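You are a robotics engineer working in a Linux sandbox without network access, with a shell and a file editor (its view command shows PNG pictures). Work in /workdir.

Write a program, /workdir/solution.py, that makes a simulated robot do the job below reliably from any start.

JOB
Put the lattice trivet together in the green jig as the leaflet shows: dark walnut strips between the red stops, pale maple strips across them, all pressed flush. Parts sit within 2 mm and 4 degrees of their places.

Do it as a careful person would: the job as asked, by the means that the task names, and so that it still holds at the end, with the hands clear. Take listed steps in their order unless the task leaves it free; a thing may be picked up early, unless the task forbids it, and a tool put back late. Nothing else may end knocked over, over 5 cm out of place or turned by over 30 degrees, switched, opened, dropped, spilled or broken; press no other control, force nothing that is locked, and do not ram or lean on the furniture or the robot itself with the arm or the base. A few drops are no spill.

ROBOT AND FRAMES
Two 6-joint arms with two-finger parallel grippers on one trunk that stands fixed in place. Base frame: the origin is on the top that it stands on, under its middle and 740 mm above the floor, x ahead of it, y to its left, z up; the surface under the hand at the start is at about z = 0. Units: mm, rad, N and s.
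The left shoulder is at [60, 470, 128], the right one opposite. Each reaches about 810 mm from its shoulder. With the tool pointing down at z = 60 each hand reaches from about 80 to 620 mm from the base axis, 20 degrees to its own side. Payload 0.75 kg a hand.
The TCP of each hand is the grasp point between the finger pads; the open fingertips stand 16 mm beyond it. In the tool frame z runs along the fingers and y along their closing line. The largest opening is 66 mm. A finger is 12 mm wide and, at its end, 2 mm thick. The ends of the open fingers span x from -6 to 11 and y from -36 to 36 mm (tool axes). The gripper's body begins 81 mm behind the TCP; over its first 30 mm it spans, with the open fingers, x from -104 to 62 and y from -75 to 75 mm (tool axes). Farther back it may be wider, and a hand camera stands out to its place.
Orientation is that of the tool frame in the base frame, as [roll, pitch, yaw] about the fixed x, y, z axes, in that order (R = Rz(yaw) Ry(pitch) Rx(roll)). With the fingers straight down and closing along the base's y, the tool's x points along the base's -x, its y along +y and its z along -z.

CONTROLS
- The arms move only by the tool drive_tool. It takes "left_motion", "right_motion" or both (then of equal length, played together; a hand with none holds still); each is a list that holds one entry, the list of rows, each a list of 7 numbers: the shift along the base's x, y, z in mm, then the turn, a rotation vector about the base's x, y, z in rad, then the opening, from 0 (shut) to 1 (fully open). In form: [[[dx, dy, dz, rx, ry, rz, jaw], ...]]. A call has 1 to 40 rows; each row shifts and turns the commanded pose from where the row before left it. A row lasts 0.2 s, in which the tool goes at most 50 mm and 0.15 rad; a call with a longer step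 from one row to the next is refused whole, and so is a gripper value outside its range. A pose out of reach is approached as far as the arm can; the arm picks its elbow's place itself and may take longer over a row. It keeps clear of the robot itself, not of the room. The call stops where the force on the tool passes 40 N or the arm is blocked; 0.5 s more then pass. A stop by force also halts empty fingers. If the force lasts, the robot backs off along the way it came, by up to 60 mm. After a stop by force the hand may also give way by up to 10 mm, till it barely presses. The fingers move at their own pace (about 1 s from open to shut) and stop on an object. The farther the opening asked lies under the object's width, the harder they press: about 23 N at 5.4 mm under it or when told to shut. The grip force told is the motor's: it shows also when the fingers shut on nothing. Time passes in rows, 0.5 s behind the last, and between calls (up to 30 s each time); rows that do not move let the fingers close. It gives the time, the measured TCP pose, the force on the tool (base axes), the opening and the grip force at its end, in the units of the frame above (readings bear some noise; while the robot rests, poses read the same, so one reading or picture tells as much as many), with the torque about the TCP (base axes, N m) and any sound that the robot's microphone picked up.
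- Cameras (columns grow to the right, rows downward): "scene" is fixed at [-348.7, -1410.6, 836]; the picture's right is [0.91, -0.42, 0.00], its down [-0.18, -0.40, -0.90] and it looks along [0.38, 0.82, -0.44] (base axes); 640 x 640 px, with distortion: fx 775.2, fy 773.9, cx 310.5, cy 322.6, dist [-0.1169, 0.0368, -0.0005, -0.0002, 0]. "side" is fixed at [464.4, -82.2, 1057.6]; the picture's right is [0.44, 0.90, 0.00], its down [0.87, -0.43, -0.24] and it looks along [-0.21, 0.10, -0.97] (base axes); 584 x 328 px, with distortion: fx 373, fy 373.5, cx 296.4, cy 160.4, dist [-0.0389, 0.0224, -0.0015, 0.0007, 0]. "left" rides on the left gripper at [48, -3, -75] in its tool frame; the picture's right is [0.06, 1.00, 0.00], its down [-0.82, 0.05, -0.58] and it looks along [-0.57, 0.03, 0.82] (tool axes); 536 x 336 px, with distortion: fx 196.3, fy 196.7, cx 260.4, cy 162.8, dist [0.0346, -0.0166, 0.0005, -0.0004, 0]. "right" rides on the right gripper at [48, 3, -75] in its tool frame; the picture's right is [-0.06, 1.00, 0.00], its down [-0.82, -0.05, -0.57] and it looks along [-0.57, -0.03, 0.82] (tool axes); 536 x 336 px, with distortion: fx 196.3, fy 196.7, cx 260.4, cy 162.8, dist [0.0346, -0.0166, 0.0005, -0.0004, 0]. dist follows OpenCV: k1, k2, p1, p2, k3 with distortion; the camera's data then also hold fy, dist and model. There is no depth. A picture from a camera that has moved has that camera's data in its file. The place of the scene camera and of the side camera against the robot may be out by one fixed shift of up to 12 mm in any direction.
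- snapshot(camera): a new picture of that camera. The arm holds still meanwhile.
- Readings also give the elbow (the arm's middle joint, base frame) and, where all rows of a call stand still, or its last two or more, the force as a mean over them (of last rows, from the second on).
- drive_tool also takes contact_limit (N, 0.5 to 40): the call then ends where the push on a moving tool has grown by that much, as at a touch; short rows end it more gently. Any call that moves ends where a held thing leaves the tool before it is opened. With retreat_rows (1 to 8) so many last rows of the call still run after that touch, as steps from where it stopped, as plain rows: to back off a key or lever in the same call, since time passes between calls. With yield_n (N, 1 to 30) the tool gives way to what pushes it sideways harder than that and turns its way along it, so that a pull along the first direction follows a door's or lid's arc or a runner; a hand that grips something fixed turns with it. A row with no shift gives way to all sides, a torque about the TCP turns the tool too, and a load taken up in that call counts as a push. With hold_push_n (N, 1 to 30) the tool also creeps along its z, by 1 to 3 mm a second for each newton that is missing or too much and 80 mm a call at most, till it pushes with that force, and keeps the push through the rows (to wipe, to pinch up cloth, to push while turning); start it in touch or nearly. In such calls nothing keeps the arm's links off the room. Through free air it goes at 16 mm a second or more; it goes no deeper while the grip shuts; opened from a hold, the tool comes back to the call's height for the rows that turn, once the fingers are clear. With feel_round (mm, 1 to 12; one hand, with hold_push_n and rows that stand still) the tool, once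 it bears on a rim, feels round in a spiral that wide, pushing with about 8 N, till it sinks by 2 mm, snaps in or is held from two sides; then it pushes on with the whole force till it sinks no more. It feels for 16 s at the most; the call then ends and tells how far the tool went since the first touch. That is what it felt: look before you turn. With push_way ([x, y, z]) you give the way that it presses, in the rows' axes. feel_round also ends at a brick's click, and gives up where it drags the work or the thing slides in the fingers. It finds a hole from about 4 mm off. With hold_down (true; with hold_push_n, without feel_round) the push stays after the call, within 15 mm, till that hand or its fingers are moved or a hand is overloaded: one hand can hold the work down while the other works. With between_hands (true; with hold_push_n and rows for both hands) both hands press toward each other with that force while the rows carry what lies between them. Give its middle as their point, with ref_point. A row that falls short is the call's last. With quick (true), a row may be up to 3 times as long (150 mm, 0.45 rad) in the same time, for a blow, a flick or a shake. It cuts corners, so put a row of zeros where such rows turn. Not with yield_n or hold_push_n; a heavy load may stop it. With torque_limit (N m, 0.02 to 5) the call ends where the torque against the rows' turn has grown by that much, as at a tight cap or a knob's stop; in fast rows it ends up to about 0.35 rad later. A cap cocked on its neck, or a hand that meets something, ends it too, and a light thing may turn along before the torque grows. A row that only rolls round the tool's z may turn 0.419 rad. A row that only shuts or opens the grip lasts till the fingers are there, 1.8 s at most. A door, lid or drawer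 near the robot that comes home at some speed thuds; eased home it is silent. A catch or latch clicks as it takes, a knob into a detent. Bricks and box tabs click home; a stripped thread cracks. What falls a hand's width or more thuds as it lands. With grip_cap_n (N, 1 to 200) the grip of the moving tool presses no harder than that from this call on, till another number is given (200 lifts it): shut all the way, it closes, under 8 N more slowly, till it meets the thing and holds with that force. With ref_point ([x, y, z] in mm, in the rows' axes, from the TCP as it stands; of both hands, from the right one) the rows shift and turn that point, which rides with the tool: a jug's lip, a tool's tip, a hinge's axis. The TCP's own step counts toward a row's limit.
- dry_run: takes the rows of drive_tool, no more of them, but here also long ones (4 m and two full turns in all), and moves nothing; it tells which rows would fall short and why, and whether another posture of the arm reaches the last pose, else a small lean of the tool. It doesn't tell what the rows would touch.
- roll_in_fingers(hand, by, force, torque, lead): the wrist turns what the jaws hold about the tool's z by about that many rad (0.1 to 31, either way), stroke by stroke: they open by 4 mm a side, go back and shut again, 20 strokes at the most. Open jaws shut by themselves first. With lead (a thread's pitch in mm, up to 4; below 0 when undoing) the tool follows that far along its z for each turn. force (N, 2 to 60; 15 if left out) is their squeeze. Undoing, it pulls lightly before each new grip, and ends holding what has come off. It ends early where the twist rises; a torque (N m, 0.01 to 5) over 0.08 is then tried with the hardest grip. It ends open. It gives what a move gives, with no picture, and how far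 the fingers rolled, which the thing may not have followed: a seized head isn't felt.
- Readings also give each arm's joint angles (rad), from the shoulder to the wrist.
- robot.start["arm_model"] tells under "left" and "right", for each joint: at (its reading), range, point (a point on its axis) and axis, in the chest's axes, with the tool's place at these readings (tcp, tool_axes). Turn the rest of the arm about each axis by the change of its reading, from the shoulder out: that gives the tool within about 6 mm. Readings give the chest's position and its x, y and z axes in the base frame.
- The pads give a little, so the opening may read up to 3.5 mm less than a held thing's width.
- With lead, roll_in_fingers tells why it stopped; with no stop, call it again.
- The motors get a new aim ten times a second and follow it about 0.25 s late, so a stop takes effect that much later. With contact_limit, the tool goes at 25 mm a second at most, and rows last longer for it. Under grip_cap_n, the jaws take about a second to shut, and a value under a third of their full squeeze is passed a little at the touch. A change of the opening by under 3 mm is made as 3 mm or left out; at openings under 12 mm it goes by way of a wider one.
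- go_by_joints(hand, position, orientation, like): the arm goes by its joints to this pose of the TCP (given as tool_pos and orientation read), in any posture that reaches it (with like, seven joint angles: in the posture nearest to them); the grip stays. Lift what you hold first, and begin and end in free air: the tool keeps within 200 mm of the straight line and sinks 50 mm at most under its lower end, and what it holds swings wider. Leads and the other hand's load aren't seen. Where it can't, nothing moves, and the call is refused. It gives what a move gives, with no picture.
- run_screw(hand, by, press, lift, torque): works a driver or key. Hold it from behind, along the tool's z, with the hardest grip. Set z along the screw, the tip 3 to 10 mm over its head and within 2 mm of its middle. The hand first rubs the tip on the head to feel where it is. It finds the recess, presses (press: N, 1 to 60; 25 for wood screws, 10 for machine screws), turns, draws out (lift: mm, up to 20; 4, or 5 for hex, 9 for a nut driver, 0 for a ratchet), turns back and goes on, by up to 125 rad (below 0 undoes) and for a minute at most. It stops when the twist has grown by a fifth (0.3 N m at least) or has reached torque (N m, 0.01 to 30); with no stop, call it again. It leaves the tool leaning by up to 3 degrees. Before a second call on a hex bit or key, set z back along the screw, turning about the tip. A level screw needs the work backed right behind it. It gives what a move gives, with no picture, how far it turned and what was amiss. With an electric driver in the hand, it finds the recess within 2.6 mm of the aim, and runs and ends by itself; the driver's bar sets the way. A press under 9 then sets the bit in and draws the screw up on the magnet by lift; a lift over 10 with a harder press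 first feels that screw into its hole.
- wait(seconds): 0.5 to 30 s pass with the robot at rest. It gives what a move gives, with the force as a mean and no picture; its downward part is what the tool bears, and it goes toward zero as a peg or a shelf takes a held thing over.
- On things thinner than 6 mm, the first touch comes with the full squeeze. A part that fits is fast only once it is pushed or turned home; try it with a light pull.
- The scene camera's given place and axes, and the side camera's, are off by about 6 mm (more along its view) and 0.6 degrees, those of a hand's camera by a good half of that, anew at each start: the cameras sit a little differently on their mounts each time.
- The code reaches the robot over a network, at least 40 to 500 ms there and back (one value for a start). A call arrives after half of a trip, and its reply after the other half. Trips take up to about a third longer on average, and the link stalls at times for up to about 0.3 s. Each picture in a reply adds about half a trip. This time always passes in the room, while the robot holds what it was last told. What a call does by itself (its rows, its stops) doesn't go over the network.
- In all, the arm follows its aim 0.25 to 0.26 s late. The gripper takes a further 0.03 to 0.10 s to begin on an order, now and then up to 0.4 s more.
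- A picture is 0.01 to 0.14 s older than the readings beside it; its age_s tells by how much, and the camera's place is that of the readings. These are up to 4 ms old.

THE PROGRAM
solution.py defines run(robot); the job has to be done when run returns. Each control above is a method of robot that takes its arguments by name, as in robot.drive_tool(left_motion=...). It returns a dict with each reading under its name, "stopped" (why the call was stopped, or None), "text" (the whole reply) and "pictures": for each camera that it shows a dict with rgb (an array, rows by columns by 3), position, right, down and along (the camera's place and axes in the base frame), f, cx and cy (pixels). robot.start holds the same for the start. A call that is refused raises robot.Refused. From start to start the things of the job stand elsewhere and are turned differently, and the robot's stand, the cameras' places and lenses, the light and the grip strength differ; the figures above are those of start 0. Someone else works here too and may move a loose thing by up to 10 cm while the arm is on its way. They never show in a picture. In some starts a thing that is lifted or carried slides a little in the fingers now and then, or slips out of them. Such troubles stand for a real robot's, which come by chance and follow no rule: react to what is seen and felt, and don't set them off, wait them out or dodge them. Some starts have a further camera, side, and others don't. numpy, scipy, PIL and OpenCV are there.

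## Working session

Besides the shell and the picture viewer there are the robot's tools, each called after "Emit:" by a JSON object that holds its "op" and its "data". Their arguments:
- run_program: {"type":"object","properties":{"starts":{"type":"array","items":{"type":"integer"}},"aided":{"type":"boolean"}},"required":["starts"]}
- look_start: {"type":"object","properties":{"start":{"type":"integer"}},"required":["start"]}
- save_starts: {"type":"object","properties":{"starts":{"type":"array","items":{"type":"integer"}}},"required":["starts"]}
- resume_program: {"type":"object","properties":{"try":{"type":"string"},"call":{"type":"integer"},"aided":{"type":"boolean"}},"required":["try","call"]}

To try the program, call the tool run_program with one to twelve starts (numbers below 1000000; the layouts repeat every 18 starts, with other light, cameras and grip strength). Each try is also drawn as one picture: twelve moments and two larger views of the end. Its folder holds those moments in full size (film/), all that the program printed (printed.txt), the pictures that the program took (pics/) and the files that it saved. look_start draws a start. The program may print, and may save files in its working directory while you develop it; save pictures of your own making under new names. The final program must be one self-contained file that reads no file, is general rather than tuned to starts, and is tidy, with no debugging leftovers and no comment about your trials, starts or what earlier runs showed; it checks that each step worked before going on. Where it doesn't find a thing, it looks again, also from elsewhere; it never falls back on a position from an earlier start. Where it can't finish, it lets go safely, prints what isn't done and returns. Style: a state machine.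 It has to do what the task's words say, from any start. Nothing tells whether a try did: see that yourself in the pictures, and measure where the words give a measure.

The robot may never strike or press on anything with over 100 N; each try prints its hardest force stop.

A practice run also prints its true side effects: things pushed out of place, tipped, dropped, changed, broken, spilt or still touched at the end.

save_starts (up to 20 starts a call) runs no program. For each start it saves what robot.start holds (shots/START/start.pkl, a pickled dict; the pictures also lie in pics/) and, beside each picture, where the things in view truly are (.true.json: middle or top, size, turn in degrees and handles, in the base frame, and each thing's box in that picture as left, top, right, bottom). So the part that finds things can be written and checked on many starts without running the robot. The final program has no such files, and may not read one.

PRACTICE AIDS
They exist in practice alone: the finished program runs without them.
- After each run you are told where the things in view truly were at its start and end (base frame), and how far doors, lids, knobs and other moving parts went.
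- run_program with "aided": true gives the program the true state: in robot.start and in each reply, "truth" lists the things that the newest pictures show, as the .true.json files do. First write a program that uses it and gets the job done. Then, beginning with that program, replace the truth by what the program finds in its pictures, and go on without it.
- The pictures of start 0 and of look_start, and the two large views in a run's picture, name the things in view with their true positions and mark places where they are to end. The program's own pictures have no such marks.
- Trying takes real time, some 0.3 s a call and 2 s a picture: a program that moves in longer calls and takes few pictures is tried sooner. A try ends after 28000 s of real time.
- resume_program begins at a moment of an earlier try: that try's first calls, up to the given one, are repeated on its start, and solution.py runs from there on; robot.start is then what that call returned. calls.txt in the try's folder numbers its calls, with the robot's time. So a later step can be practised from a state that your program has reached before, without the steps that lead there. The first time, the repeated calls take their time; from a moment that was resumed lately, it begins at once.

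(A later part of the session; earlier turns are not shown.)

Emit:
{"op": "run_program", "data": {"starts": [700,701,702,703,704,705,706,707,708,709,710,711]}}

```text
start 700: the program ran to its end; ended at 901 s after 538 calls; force stops 0; side effects: none; picture: runs/056_start700/film.png
truly, at the start (base frame, mm): long walnut strip middle [317.0, 37.0, 9.0], turned 8.0 degrees; long walnut strip middle [380.0, 133.0, 9.0], turned 3.0 degrees; long walnut strip middle [355.0, 185.0, 9.0], turned -3.0 degrees; short walnut strip middle [292.0, 87.0, 9.0], turned 2.0 degrees; short walnut strip middle [284.0, 255.0, 9.0], turned 15.0 degrees; long maple strip middle [348.0, -288.0, 9.0], turned 1.0 degrees; long maple strip middle [475.0, -381.0, 9.0], turned 2.0 degrees; long maple strip middle [348.0, -434.0, 9.0], turned 11.0 degrees; short maple strip middle [303.0, -336.0, 9.0], turned -2.0 degrees; short maple strip middle [486.0, -545.0, 9.0], turned 7.0 degrees; leaflet middle [623.0, -54.0, 133.0], turned -92.0 degrees; buffing cloth middle [390.0, 415.0, 21.0], its own corners [[401.0, 412.0, 1.0], [413.0, 489.0, 1.0], [316.0, 429.0, 1.0], [355.0, 295.0, 10.0]], 19% lying open
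truly, at the end (base frame, mm): long walnut strip middle [329.0, -120.0, 21.0], turned 90.0 degrees; long walnut strip middle [371.0, -120.0, 21.0], turned -90.0 degrees; long walnut strip middle [413.0, -120.0, 21.0], turned -90.0 degrees; short walnut strip middle [287.0, -120.0, 21.0], turned -90.0 degrees; short walnut strip middle [455.0, -120.0, 21.0], turned -90.0 degrees; long maple strip middle [371.0, -162.0, 21.0], turned 0.0 degrees; long maple strip middle [371.0, -78.0, 21.0], turned 0.0 degrees; long maple strip middle [371.0, -120.0, 21.0], turned 0.0 degrees; short maple strip middle [371.0, -204.0, 21.0], turned 0.0 degrees; short maple strip middle [371.0, -36.0, 21.0], turned 0.0 degrees; buffing cloth middle [390.0, 415.0, 21.0], its own corners [[401.0, 412.0, 1.0], [413.0, 489.0, 1.0], [316.0, 429.0, 1.0], [355.0, 295.0, 10.0]], 19% lying open; cork rubbing block middle [516.0, 760.0, 25.0], turned -70.0 degrees; tread board middle [246.0, -836.0, 9.0], turned 0.0 degrees
The strip no longer lies as it did.
All ten strips lie flush in their places.

start 701: the program ran to its end; ended at 633 s after 452 calls; force stops 0; side effects: none; picture: runs/056_start701/film.png
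truly, at the start (base frame, mm): long walnut strip middle [290.0, 150.0, 9.0], turned -5.0 degrees; long walnut strip middle [261.0, 229.0, 9.0], turned -3.0 degrees; long walnut strip middle [241.0, 275.0, 9.0], turned -6.0 degrees; short walnut strip middle [250.0, 191.0, 9.0], turned -1.0 degrees; short walnut strip middle [173.0, 376.0, 9.0], turned 7.0 degrees; long maple strip middle [250.0, -184.0, 9.0], turned 5.0 degrees; long maple strip middle [223.0, -268.0, 9.0], turned -1.0 degrees; long maple strip middle [268.0, -326.0, 9.0], turned -4.0 degrees; short maple strip middle [224.0, -226.0, 9.0], turned -1.0 degrees; short maple strip middle [295.0, -433.0, 9.0], turned 125.0 degrees; leaflet middle [520.0, -13.0, 133.0], turned -86.0 degrees; buffing cloth middle [290.0, 515.0, 21.0], its own corners [[301.0, 512.0, 1.0], [313.0, 589.0, 1.0], [216.0, 529.0, 1.0], [255.0, 395.0, 10.0]], 19% lying open
truly, at the end (base frame, mm): long walnut strip middle [313.0, -20.0, 21.0], turned -90.0 degrees; long walnut strip middle [271.0, -20.0, 21.0], turned -90.0 degrees; long walnut strip middle [229.0, -20.0, 21.0], turned -90.0 degrees; short walnut strip middle [187.0, -20.0, 21.0], turned -90.0 degrees; short walnut strip middle [355.0, -20.0, 21.0], turned 90.0 degrees; long maple strip middle [271.0, -62.0, 21.0], turned 0.0 degrees; long maple strip middle [271.0, -20.0, 21.0], turned 0.0 degrees; long maple strip middle [271.0, 22.0, 21.0], turned 0.0 degrees; short maple strip middle [271.0, -104.0, 21.0], turned 0.0 degrees; short maple strip middle [270.0, 64.0, 21.0], turned 180.0 degrees; buffing cloth middle [290.0, 515.0, 21.0], its own corners [[301.0, 512.0, 1.0], [313.0, 589.0, 1.0], [216.0, 529.0, 1.0], [255.0, 395.0, 10.0]], 19% lying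 open; tread board middle [146.0, -736.0, 9.0], turned 0.0 degrees
All ten strips lie flush in their places.

start 702: the program ran to its end; ended at 721 s after 535 calls; force stops 0; side effects: none; picture: runs/056_start702/film.png
truly, at the start (base frame, mm): long walnut strip middle [330.0, 139.0, 9.0], turned 0.0 degrees; long walnut strip middle [330.0, 232.0, 9.0], turned 5.0 degrees; long walnut strip middle [351.0, 292.0, 9.0], turned -1.0 degrees; short walnut strip middle [324.0, 174.0, 9.0], turned -3.0 degrees; short walnut strip middle [354.0, 354.0, 9.0], turned -9.0 degrees; long maple strip middle [328.0, -174.0, 9.0], turned 1.0 degrees; long maple strip middle [368.0, -265.0, 9.0], turned 5.0 degrees; long maple strip middle [314.0, -329.0, 9.0], turned 2.0 degrees; short maple strip middle [250.0, -223.0, 9.0], turned -180.0 degrees; short maple strip middle [253.0, -429.0, 9.0], turned 129.0 degrees; leaflet middle [616.0, 21.0, 133.0], turned -86.0 degrees; buffing cloth middle [390.0, 515.0, 21.0], its own corners [[401.0, 512.0, 1.0], [413.0, 589.0, 1.0], [316.0, 529.0, 1.0], [355.0, 395.0, 10.0]], 19% lying open
truly, at the end (base frame, mm): long walnut strip middle [371.0, -20.0, 21.0], turned -90.0 degrees; long walnut strip middle [329.0, -19.0, 21.0], turned -90.0 degrees; long walnut strip middle [413.0, -20.0, 21.0], turned -90.0 degrees; short walnut strip middle [287.0, -20.0, 21.0], turned -90.0 degrees; short walnut strip middle [455.0, -20.0, 21.0], turned -90.0 degrees; long maple strip middle [371.0, -62.0, 21.0], turned 0.0 degrees; long maple strip middle [371.0, -20.0, 21.0], turned 0.0 degrees; long maple strip middle [371.0, 22.0, 21.0], turned 0.0 degrees; short maple strip middle [371.0, -104.0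, 21.0], turned 180.0 degrees; short maple strip middle [370.0, 65.0, 21.0], turned 0.0 degrees; buffing cloth middle [390.0, 515.0, 21.0], its own corners [[401.0, 512.0, 1.0], [413.0, 589.0, 1.0], [316.0, 529.0, 1.0], [355.0, 395.0, 10.0]], 19% lying open; tread board middle [246.0, -736.0, 9.0], turned 0.0 degrees
The strip no longer lies as it did.
CARRY: stopped in row 23 (right hand): the held thing left the tool; the commanded pose is now the measured one
A fallen strip has been tipped over.
A fallen strip has been tipped over.
All ten strips lie flush in their places.

start 703: the program ran to its end; ended at 799 s after 536 calls; force stops 0; side effects: none; picture: runs/056_start703/film.png
truly, at the start (base frame, mm): long walnut strip middle [412.0, 144.0, 9.0], turned 1.0 degrees; long walnut strip middle [402.0, 230.0, 9.0], turned 2.0 degrees; long walnut strip middle [338.0, 289.0, 9.0], turned -2.0 degrees; short walnut strip middle [324.0, 179.0, 9.0], turned -2.0 degrees; short walnut strip middle [428.0, 343.0, 9.0], turned 11.0 degrees; long maple strip middle [231.0, -164.0, 9.0], turned -10.0 degrees; long maple strip middle [371.0, -288.0, 9.0], turned 0.0 degrees; long maple strip middle [359.0, -321.0, 9.0], turned 0.0 degrees; short maple strip middle [427.0, -186.0, 9.0], turned -11.0 degrees; short maple strip middle [268.0, -394.0, 9.0], turned 4.0 degrees; leaflet middle [631.0, -3.0, 133.0], turned -89.0 degrees; buffing cloth middle [390.0, 515.0, 21.0], its own corners [[401.0, 512.0, 1.0], [413.0, 589.0, 1.0], [317.0, 529.0, 1.0], [355.0, 395.0, 10.0]], 19% lying open
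truly, at the end (base frame, mm): long walnut strip middle [413.0, -20.0, 21.0], turned -90.0 degrees; long walnut strip middle [371.0, -20.0, 21.0], turned -90.0 degrees; long walnut strip middle [329.0, -20.0, 21.0], turned -90.0 degrees; short walnut strip middle [287.0, -20.0, 21.0], turned -90.0 degrees; short walnut strip middle [455.0, -20.0, 21.0], turned -90.0 degrees; long maple strip middle [371.0, -20.0, 21.0], turned 0.0 degrees; long maple strip middle [371.0, -62.0, 21.0], turned 0.0 degrees; long maple strip middle [371.0, 22.0, 21.0], turned 180.0 degrees; short maple strip middle [370.0, -104.0, 21.0], turned 0.0 degrees; short maple strip middle [370.0, 65.0, 21.0], turned 180.0 degrees; buffing cloth middle [390.0, 515.0, 21.0], its own corners [[401.0, 512.0, 1.0], [413.0, 589.0, 1.0], [317.0, 529.0, 1.0], [355.0, 395.0, 10.0]], 19% lying open; tread board middle [246.0, -736.0, 9.0], turned -1.0 degrees
The long walnut strip in row +0 is not in its place.
The strip has shifted in the fingers.
The strip no longer lies as it did.
The strip has shifted in the fingers.
All ten strips lie flush in their places.

start 704: the program ran to its end; ended at 763 s after 503 calls; force stops 0; side effects: none; picture: runs/056_start704/film.png
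truly, at the start (base frame, mm): long walnut strip middle [188.0, 138.0, 9.0], turned 10.0 degrees; long walnut strip middle [276.0, 240.0, 9.0], turned -5.0 degrees; long walnut strip middle [226.0, 282.0, 9.0], turned -1.0 degrees; short walnut strip middle [212.0, 198.0, 9.0], turned 1.0 degrees; short walnut strip middle [304.0, 324.0, 9.0], turned 11.0 degrees; long maple strip middle [143.0, -183.0, 9.0], turned -10.0 degrees; long maple strip middle [267.0, -279.0, 9.0], turned 0.0 degrees; long maple strip middle [208.0, -340.0, 9.0], turned 1.0 degrees; short maple strip middle [175.0, -237.0, 9.0], turned -6.0 degrees; short maple strip middle [340.0, -470.0, 9.0], turned -120.0 degrees; leaflet middle [517.0, 42.0, 133.0], turned -86.0 degrees; buffing cloth middle [290.0, 515.0, 21.0], its own corners [[301.0, 512.0, 1.0], [313.0, 589.0, 1.0], [216.0, 529.0, 1.0], [255.0, 395.0, 10.0]], 19% lying open
truly, at the end (base frame, mm): long walnut strip middle [229.0, -20.0, 21.0], turned -90.0 degrees; long walnut strip middle [271.0, -20.0, 21.0], turned -90.0 degrees; long walnut strip middle [313.0, -19.0, 21.0], turned -90.0 degrees; short walnut strip middle [187.0, -20.0, 21.0], turned -90.0 degrees; short walnut strip middle [355.0, -20.0, 21.0], turned -90.0 degrees; long maple strip middle [270.0, -20.0, 21.0], turned 0.0 degrees; long maple strip middle [270.0, -62.0, 21.0], turned 0.0 degrees; long maple strip middle [270.0, 22.0, 21.0], turned 180.0 degrees; short maple strip middle [271.0, 65.0, 21.0], turned 0.0 degrees; short maple strip middle [270.0, -104.0, 21.0], turned 180.0 degrees; buffing cloth middle [290.0, 515.0, 21.0], its own corners [[301.0, 512.0, 1.0], [313.0, 589.0, 1.0], [216.0, 529.0, 1.0], [255.0, 395.0, 10.0]], 19% lying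 open; tread board middle [146.0, -736.0, 9.0], turned 0.0 degrees
CARRY: stopped in row 6 (right hand): the held thing left the tool; the commanded pose is now the measured one
A fallen strip has been tipped over.
All ten strips lie flush in their places.

start 705: the program ran to its end; ended at 637 s after 445 calls; force stops 0; side effects: none; picture: runs/056_start705/film.png
truly, at the start (base frame, mm): long walnut strip middle [366.0, 39.0, 9.0], turned 0.0 degrees; long walnut strip middle [403.0, 137.0, 9.0], turned -1.0 degrees; long walnut strip middle [333.0, 191.0, 9.0], turned 3.0 degrees; short walnut strip middle [393.0, 89.0, 9.0], turned -6.0 degrees; short walnut strip middle [478.0, 258.0, 9.0], turned -1.0 degrees; long maple strip middle [301.0, -275.0, 9.0], turned -11.0 degrees; long maple strip middle [344.0, -386.0, 9.0], turned -2.0 degrees; long maple strip middle [407.0, -451.0, 9.0], turned -12.0 degrees; short maple strip middle [302.0, -347.0, 9.0], turned 2.0 degrees; short maple strip middle [417.0, -584.0, 9.0], turned -143.0 degrees; leaflet middle [622.0, -125.0, 133.0], turned -90.0 degrees; buffing cloth middle [390.0, 415.0, 21.0], its own corners [[401.0, 412.0, 1.0], [413.0, 489.0, 1.0], [317.0, 429.0, 1.0], [355.0, 295.0, 10.0]], 19% lying open
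truly, at the end (base frame, mm): long walnut strip middle [371.0, -120.0, 21.0], turned 90.0 degrees; long walnut strip middle [413.0, -120.0, 21.0], turned -90.0 degrees; long walnut strip middle [329.0, -120.0, 21.0], turned -90.0 degrees; short walnut strip middle [287.0, -120.0, 21.0], turned -90.0 degrees; short walnut strip middle [455.0, -120.0, 21.0], turned -90.0 degrees; long maple strip middle [371.0, -162.0, 21.0], turned 0.0 degrees; long maple strip middle [371.0, -120.0, 21.0], turned 0.0 degrees; long maple strip middle [371.0, -78.0, 21.0], turned 0.0 degrees; short maple strip middle [371.0, -204.0, 21.0], turned 0.0 degrees; short maple strip middle [370.0, -36.0, 21.0], turned -180.0 degrees; buffing cloth middle [390.0, 415.0, 21.0], its own corners [[401.0, 412.0, 1.0], [413.0, 489.0, 1.0], [317.0, 429.0, 1.0], [355.0, 295.0, 10.0]], 19% lying open; cork rubbing block middle [516.0, 760.0, 25.0], turned -70.0 degrees; tread board middle [246.0, -836.0, 9.0], turned -1.0 degrees
All ten strips lie flush in their places.

start 706: the program ran to its end; ended at 778 s after 525 calls; force stops 0; side effects: none; picture: runs/056_start706/film.png
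truly, at the start (base frame, mm): long walnut strip middle [321.0, -7.0, 9.0], turned 6.0 degrees; long walnut strip middle [352.0, 98.0, 9.0], turned -2.0 degrees; long walnut strip middle [359.0, 131.0, 9.0], turned 0.0 degrees; short walnut strip middle [392.0, 34.0, 9.0], turned 0.0 degrees; short walnut strip middle [245.0, 170.0, 9.0], turned -3.0 degrees; long maple strip middle [308.0, -328.0, 9.0], turned -11.0 degrees; long maple strip middle [394.0, -433.0, 9.0], turned 1.0 degrees; long maple strip middle [391.0, -493.0, 9.0], turned 13.0 degrees; short maple strip middle [392.0, -384.0, 9.0], turned -5.0 degrees; short maple strip middle [363.0, -616.0, 9.0], turned -5.0 degrees; leaflet middle [619.0, -159.0, 133.0], turned -94.0 degrees; buffing cloth middle [390.0, 365.0, 21.0], its own corners [[401.0, 362.0, 1.0], [413.0, 439.0, 1.0], [316.0, 379.0, 1.0], [355.0, 245.0, 10.0]], 19% lying open
truly, at the end (base frame, mm): long walnut strip middle [371.0, -170.0, 21.0], turned 90.0 degrees; long walnut strip middle [329.0, -170.0, 21.0], turned 90.0 degrees; long walnut strip middle [413.0, -170.0, 21.0], turned 90.0 degrees; short walnut strip middle [287.0, -170.0, 21.0], turned 90.0 degrees; short walnut strip middle [455.0, -170.0, 21.0], turned -90.0 degrees; long maple strip middle [371.0, -212.0, 21.0], turned 0.0 degrees; long maple strip middle [371.0, -170.0, 21.0], turned 0.0 degrees; long maple strip middle [371.0, -128.0, 21.0], turned 0.0 degrees; short maple strip middle [371.0, -254.0, 21.0], turned 0.0 degrees; short maple strip middle [370.0, -86.0, 21.0], turned 0.0 degrees; buffing cloth middle [390.0, 365.0, 21.0], its own corners [[401.0, 362.0, 1.0], [413.0, 439.0, 1.0], [316.0, 379.0, 1.0], [355.0, 245.0, 10.0]], 19% lying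 open; cork rubbing block middle [516.0, 710.0, 25.0], turned -70.0 degrees; wax pot middle [341.0, 825.0, 27.0], turned -90.0 degrees; tung oil bottle middle [461.0, 830.0, 47.0], turned -90.0 degrees; leaflet middle [619.0, -159.0, 133.0], turned -94.0 degrees
The strip has shifted in the fingers.
All ten strips lie flush in their places.

start 707: the program ran to its end; ended at 637 s after 435 calls; force stops 0; side effects: none; picture: runs/056_start707/film.png
truly, at the start (base frame, mm): long walnut strip middle [384.0, 206.0, 9.0], turned 177.0 degrees; long walnut strip middle [360.0, 293.0, 9.0], turned 1.0 degrees; long walnut strip middle [428.0, 348.0, 9.0], turned 0.0 degrees; short walnut strip middle [334.0, 257.0, 9.0], turned -4.0 degrees; short walnut strip middle [433.0, 434.0, 9.0], turned 10.0 degrees; long maple strip middle [367.0, -134.0, 9.0], turned 0.0 degrees; long maple strip middle [381.0, -220.0, 9.0], turned -4.0 degrees; long maple strip middle [348.0, -301.0, 9.0], turned -4.0 degrees; short maple strip middle [457.0, -181.0, 9.0], turned 0.0 degrees; short maple strip middle [363.0, -406.0, 9.0], turned -24.0 degrees; leaflet middle [627.0, 73.0, 133.0], turned -91.0 degrees; buffing cloth middle [390.0, 565.0, 21.0], its own corners [[401.0, 562.0, 1.0], [413.0, 639.0, 1.0], [317.0, 579.0, 1.0], [355.0, 445.0, 10.0]], 19% lying open
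truly, at the end (base frame, mm): long walnut strip middle [329.0, 30.0, 21.0], turned 90.0 degrees; long walnut strip middle [371.0, 30.0, 21.0], turned -90.0 degrees; long walnut strip middle [413.0, 30.0, 21.0], turned -90.0 degrees; short walnut strip middle [287.0, 30.0, 21.0], turned -90.0 degrees; short walnut strip middle [455.0, 30.0, 21.0], turned -90.0 degrees; long maple strip middle [371.0, -12.0, 21.0], turned 0.0 degrees; long maple strip middle [371.0, 30.0, 21.0], turned 0.0 degrees; long maple strip middle [371.0, 72.0, 21.0], turned 180.0 degrees; short maple strip middle [370.0, -54.0, 21.0], turned 0.0 degrees; short maple strip middle [371.0, 114.0, 21.0], turned 180.0 degrees; buffing cloth middle [390.0, 565.0, 21.0], its own corners [[401.0, 562.0, 1.0], [413.0, 639.0, 1.0], [317.0, 579.0, 1.0], [355.0, 445.0, 10.0]], 19% lying open; tread board middle [246.0, -686.0, 9.0], turned -1.0 degrees; leg board middle [301.0, -855.0, 60.0], turned -92.0 degrees
All ten strips lie flush in their places.

start 708: the program ran to its end; ended at 616 s after 409 calls; force stops 0; side effects: none; picture: runs/056_start708/film.png
truly, at the start (base frame, mm): long walnut strip middle [260.0, 89.0, 9.0], turned -3.0 degrees; long walnut strip middle [313.0, 190.0, 9.0], turned -4.0 degrees; long walnut strip middle [296.0, 226.0, 9.0], turned 0.0 degrees; short walnut strip middle [236.0, 134.0, 9.0], turned 10.0 degrees; short walnut strip middle [296.0, 286.0, 9.0], turned -13.0 degrees; long maple strip middle [237.0, -245.0, 9.0], turned 0.0 degrees; long maple strip middle [242.0, -330.0, 9.0], turned -6.0 degrees; long maple strip middle [255.0, -380.0, 9.0], turned -2.0 degrees; short maple strip middle [250.0, -281.0, 9.0],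 turned -1.0 degrees; short maple strip middle [317.0, -426.0, 9.0], turned 14.0 degrees; leaflet middle [529.0, -131.0, 133.0], turned -91.0 degrees; buffing cloth middle [290.0, 465.0, 21.0], its own corners [[301.0, 462.0, 1.0], [313.0, 539.0, 1.0], [217.0, 479.0, 1.0], [255.0, 345.0, 10.0]], 19% lying open
truly, at the end (base frame, mm): long walnut strip middle [313.0, -70.0, 21.0], turned -90.0 degrees; long walnut strip middle [229.0, -70.0, 21.0], turned -90.0 degrees; long walnut strip middle [271.0, -70.0, 21.0], turned -90.0 degrees; short walnut strip middle [187.0, -70.0, 21.0], turned -90.0 degrees; short walnut strip middle [355.0, -70.0, 21.0], turned -90.0 degrees; long maple strip middle [271.0, -112.0, 21.0], turned 0.0 degrees; long maple strip middle [271.0, -70.0, 21.0], turned 0.0 degrees; long maple strip middle [271.0, -28.0, 21.0], turned -180.0 degrees; short maple strip middle [271.0, -154.0, 21.0], turned 0.0 degrees; short maple strip middle [271.0, 14.0, 21.0], turned 0.0 degrees; buffing cloth middle [290.0, 465.0, 21.0], its own corners [[301.0, 462.0, 1.0], [313.0, 539.0, 1.0], [217.0, 479.0, 1.0], [255.0, 345.0, 10.0]], 19% lying open; leaflet middle [529.0, -131.0, 133.0], turned -91.0 degrees; tread board middle [146.0, -786.0, 9.0], turned -1.0 degrees; cork rubbing block middle [416.0, 810.0, 25.0], turned -70.0 degrees
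All ten strips lie flush in their places.

start 709: the program ran to its end; ended at 628 s after 447 calls; force stops 0; side effects: none; picture: runs/056_start709/film.png
truly, at the start (base frame, mm): long walnut strip middle [358.0, 200.0, 9.0], turned -4.0 degrees; long walnut strip middle [321.0, 298.0, 9.0], turned -1.0 degrees; long walnut strip middle [360.0, 341.0, 9.0], turned 2.0 degrees; short walnut strip middle [322.0, 261.0, 9.0], turned -1.0 degrees; short walnut strip middle [278.0, 398.0, 9.0], turned -17.0 degrees; long maple strip middle [330.0, -136.0, 9.0], turned 3.0 degrees; long maple strip middle [371.0, -235.0, 9.0], turned 2.0 degrees; long maple strip middle [359.0, -271.0, 9.0], turned 0.0 degrees; short maple strip middle [284.0, -185.0, 9.0], turned 4.0 degrees; short maple strip middle [385.0, -364.0, 9.0], turned -120.0 degrees; buffing cloth middle [390.0, 565.0, 21.0], its own corners [[401.0, 562.0, 1.0], [413.0, 639.0, 1.0], [317.0, 579.0, 1.0], [355.0, 445.0, 10.0]], 19% lying open; leaflet middle [630.0, 20.0, 133.0], turned -89.0 degrees
truly, at the end (base frame, mm): long walnut strip middle [413.0, 30.0, 21.0], turned -90.0 degrees; long walnut strip middle [329.0, 30.0, 21.0], turned -90.0 degrees; long walnut strip middle [371.0, 30.0, 21.0], turned -90.0 degrees; short walnut strip middle [287.0, 30.0, 21.0], turned -90.0 degrees; short walnut strip middle [455.0, 30.0, 21.0], turned -90.0 degrees; long maple strip middle [371.0, -12.0, 21.0], turned 0.0 degrees; long maple strip middle [371.0, 30.0, 21.0], turned 0.0 degrees; long maple strip middle [371.0, 72.0, 21.0], turned -180.0 degrees; short maple strip middle [371.0, -54.0, 21.0], turned 0.0 degrees; short maple strip middle [370.0, 115.0, 21.0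], turned 0.0 degrees; buffing cloth middle [390.0, 565.0, 21.0], its own corners [[401.0, 562.0, 1.0], [413.0, 639.0, 1.0], [317.0, 579.0, 1.0], [355.0, 445.0, 10.0]], 19% lying open; tread board middle [246.0, -686.0, 9.0], turned -1.0 degrees; leg board middle [301.0, -855.0, 60.0], turned -92.0 degrees
The strip no longer lies as it did.
All ten strips lie flush in their places.

start 710: the program ran to its end; ended at 797 s after 500 calls; force stops 0; side effects: none; picture: runs/056_start710/film.png
truly, at the start (base frame, mm): long walnut strip middle [363.0, 202.0, 9.0], turned -4.0 degrees; long walnut strip middle [279.0, 283.0, 9.0], turned 1.0 degrees; long walnut strip middle [416.0, 335.0, 9.0], turned 1.0 degrees; short walnut strip middle [357.0, 245.0, 9.0], turned -2.0 degrees; short walnut strip middle [442.0, 417.0, 9.0], turned 25.0 degrees; long maple strip middle [341.0, -127.0, 9.0], turned 0.0 degrees; long maple strip middle [357.0, -225.0, 9.0], turned 2.0 degrees; long maple strip middle [359.0, -264.0, 9.0], turned 2.0 degrees; short maple strip middle [382.0, -173.0, 9.0], turned 9.0 degrees; short maple strip middle [350.0, -337.0, 9.0], turned -27.0 degrees; leaflet middle [622.0, 52.0, 133.0], turned -89.0 degrees
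truly, at the end (base frame, mm): long walnut strip middle [371.0, 30.0, 21.0], turned -90.0 degrees; long walnut strip middle [329.0, 30.0, 21.0], turned -90.0 degrees; long walnut strip middle [413.0, 30.0, 21.0], turned -90.0 degrees; short walnut strip middle [286.0, 30.0, 21.0], turned -90.0 degrees; short walnut strip middle [455.0, 30.0, 21.0], turned -90.0 degrees; long maple strip middle [371.0, -12.0, 21.0], turned 0.0 degrees; long maple strip middle [371.0, 30.0, 21.0], turned 0.0 degrees; long maple strip middle [371.0, 72.0, 21.0], turned 180.0 degrees; short maple strip middle [371.0, -54.0, 21.0], turned 0.0 degrees; short maple strip middle [371.0, 114.0, 21.0], turned 180.0 degrees; buffing cloth middle [390.0, 565.0, 21.0], its own corners [[401.0, 562.0, 1.0], [413.0, 639.0, 1.0], [317.0, 579.0, 1.0], [355.0, 445.0, 10.0]], 19% lying open; tread board middle [246.0, -686.0, 9.0], turned -1.0 degrees; leg board middle [301.0, -855.0, 60.0], turned -92.0 degrees
CARRY: stopped in row 6 (left hand): the held thing left the tool; the commanded pose is now the measured one
A fallen strip has been tipped over.
All ten strips lie flush in their places.

start 711: the program ran to its end; ended at 816 s after 512 calls; force stops 0; side effects: none; picture: runs/056_start711/film.png
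truly, at the start (base frame, mm): long walnut strip middle [359.0, 95.0, 9.0], turned -7.0 degrees; long walnut strip middle [290.0, 196.0, 9.0], turned -3.0 degrees; long walnut strip middle [345.0, 243.0, 9.0], turned 0.0 degrees; short walnut strip middle [335.0, 145.0, 9.0], turned 2.0 degrees; short walnut strip middle [425.0, 294.0, 9.0], turned 16.0 degrees; long maple strip middle [271.0, -217.0, 9.0], turned 0.0 degrees; long maple strip middle [342.0, -317.0, 9.0], turned -3.0 degrees; long maple strip middle [257.0, -397.0, 9.0], turned -4.0 degrees; short maple strip middle [349.0, -274.0, 9.0], turned -1.0 degrees; short maple strip middle [354.0, -471.0, 9.0], turned -167.0 degrees; leaflet middle [580.0, -114.0, 133.0], turned -89.0 degrees; buffing cloth middle [340.0, 465.0, 21.0], its own corners [[351.0, 462.0, 1.0], [363.0, 539.0, 1.0], [266.0, 479.0, 1.0], [305.0, 345.0, 10.0]], 19% lying open
truly, at the end (base frame, mm): long walnut strip middle [363.0, -70.0, 21.0], turned -90.0 degrees; long walnut strip middle [279.0, -70.0, 21.0], turned -90.0 degrees; long walnut strip middle [321.0, -70.0, 21.0], turned -90.0 degrees; short walnut strip middle [237.0, -70.0, 21.0], turned -90.0 degrees; short walnut strip middle [405.0, -70.0, 21.0], turned -90.0 degrees; long maple strip middle [321.0, -112.0, 21.0], turned 0.0 degrees; long maple strip middle [321.0, -70.0, 21.0], turned 0.0 degrees; long maple strip middle [321.0, -28.0, 21.0], turned 0.0 degrees; short maple strip middle [321.0, -154.0, 21.0], turned 0.0 degrees; short maple strip middle [321.0, 14.0, 21.0], turned 180.0 degrees; buffing cloth middle [340.0, 465.0, 21.0], its own corners [[351.0, 462.0, 1.0], [363.0, 539.0, 1.0], [266.0, 479.0, 1.0], [305.0, 345.0, 10.0]], 19% lying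 open; tread board middle [196.0, -786.0, 9.0], turned 0.0 degrees
CARRY: stopped in row 7 (left hand): the held thing left the tool; the commanded pose is now the measured one
GRIP: the arm fell short of its aim
All ten strips lie flush in their places.
```

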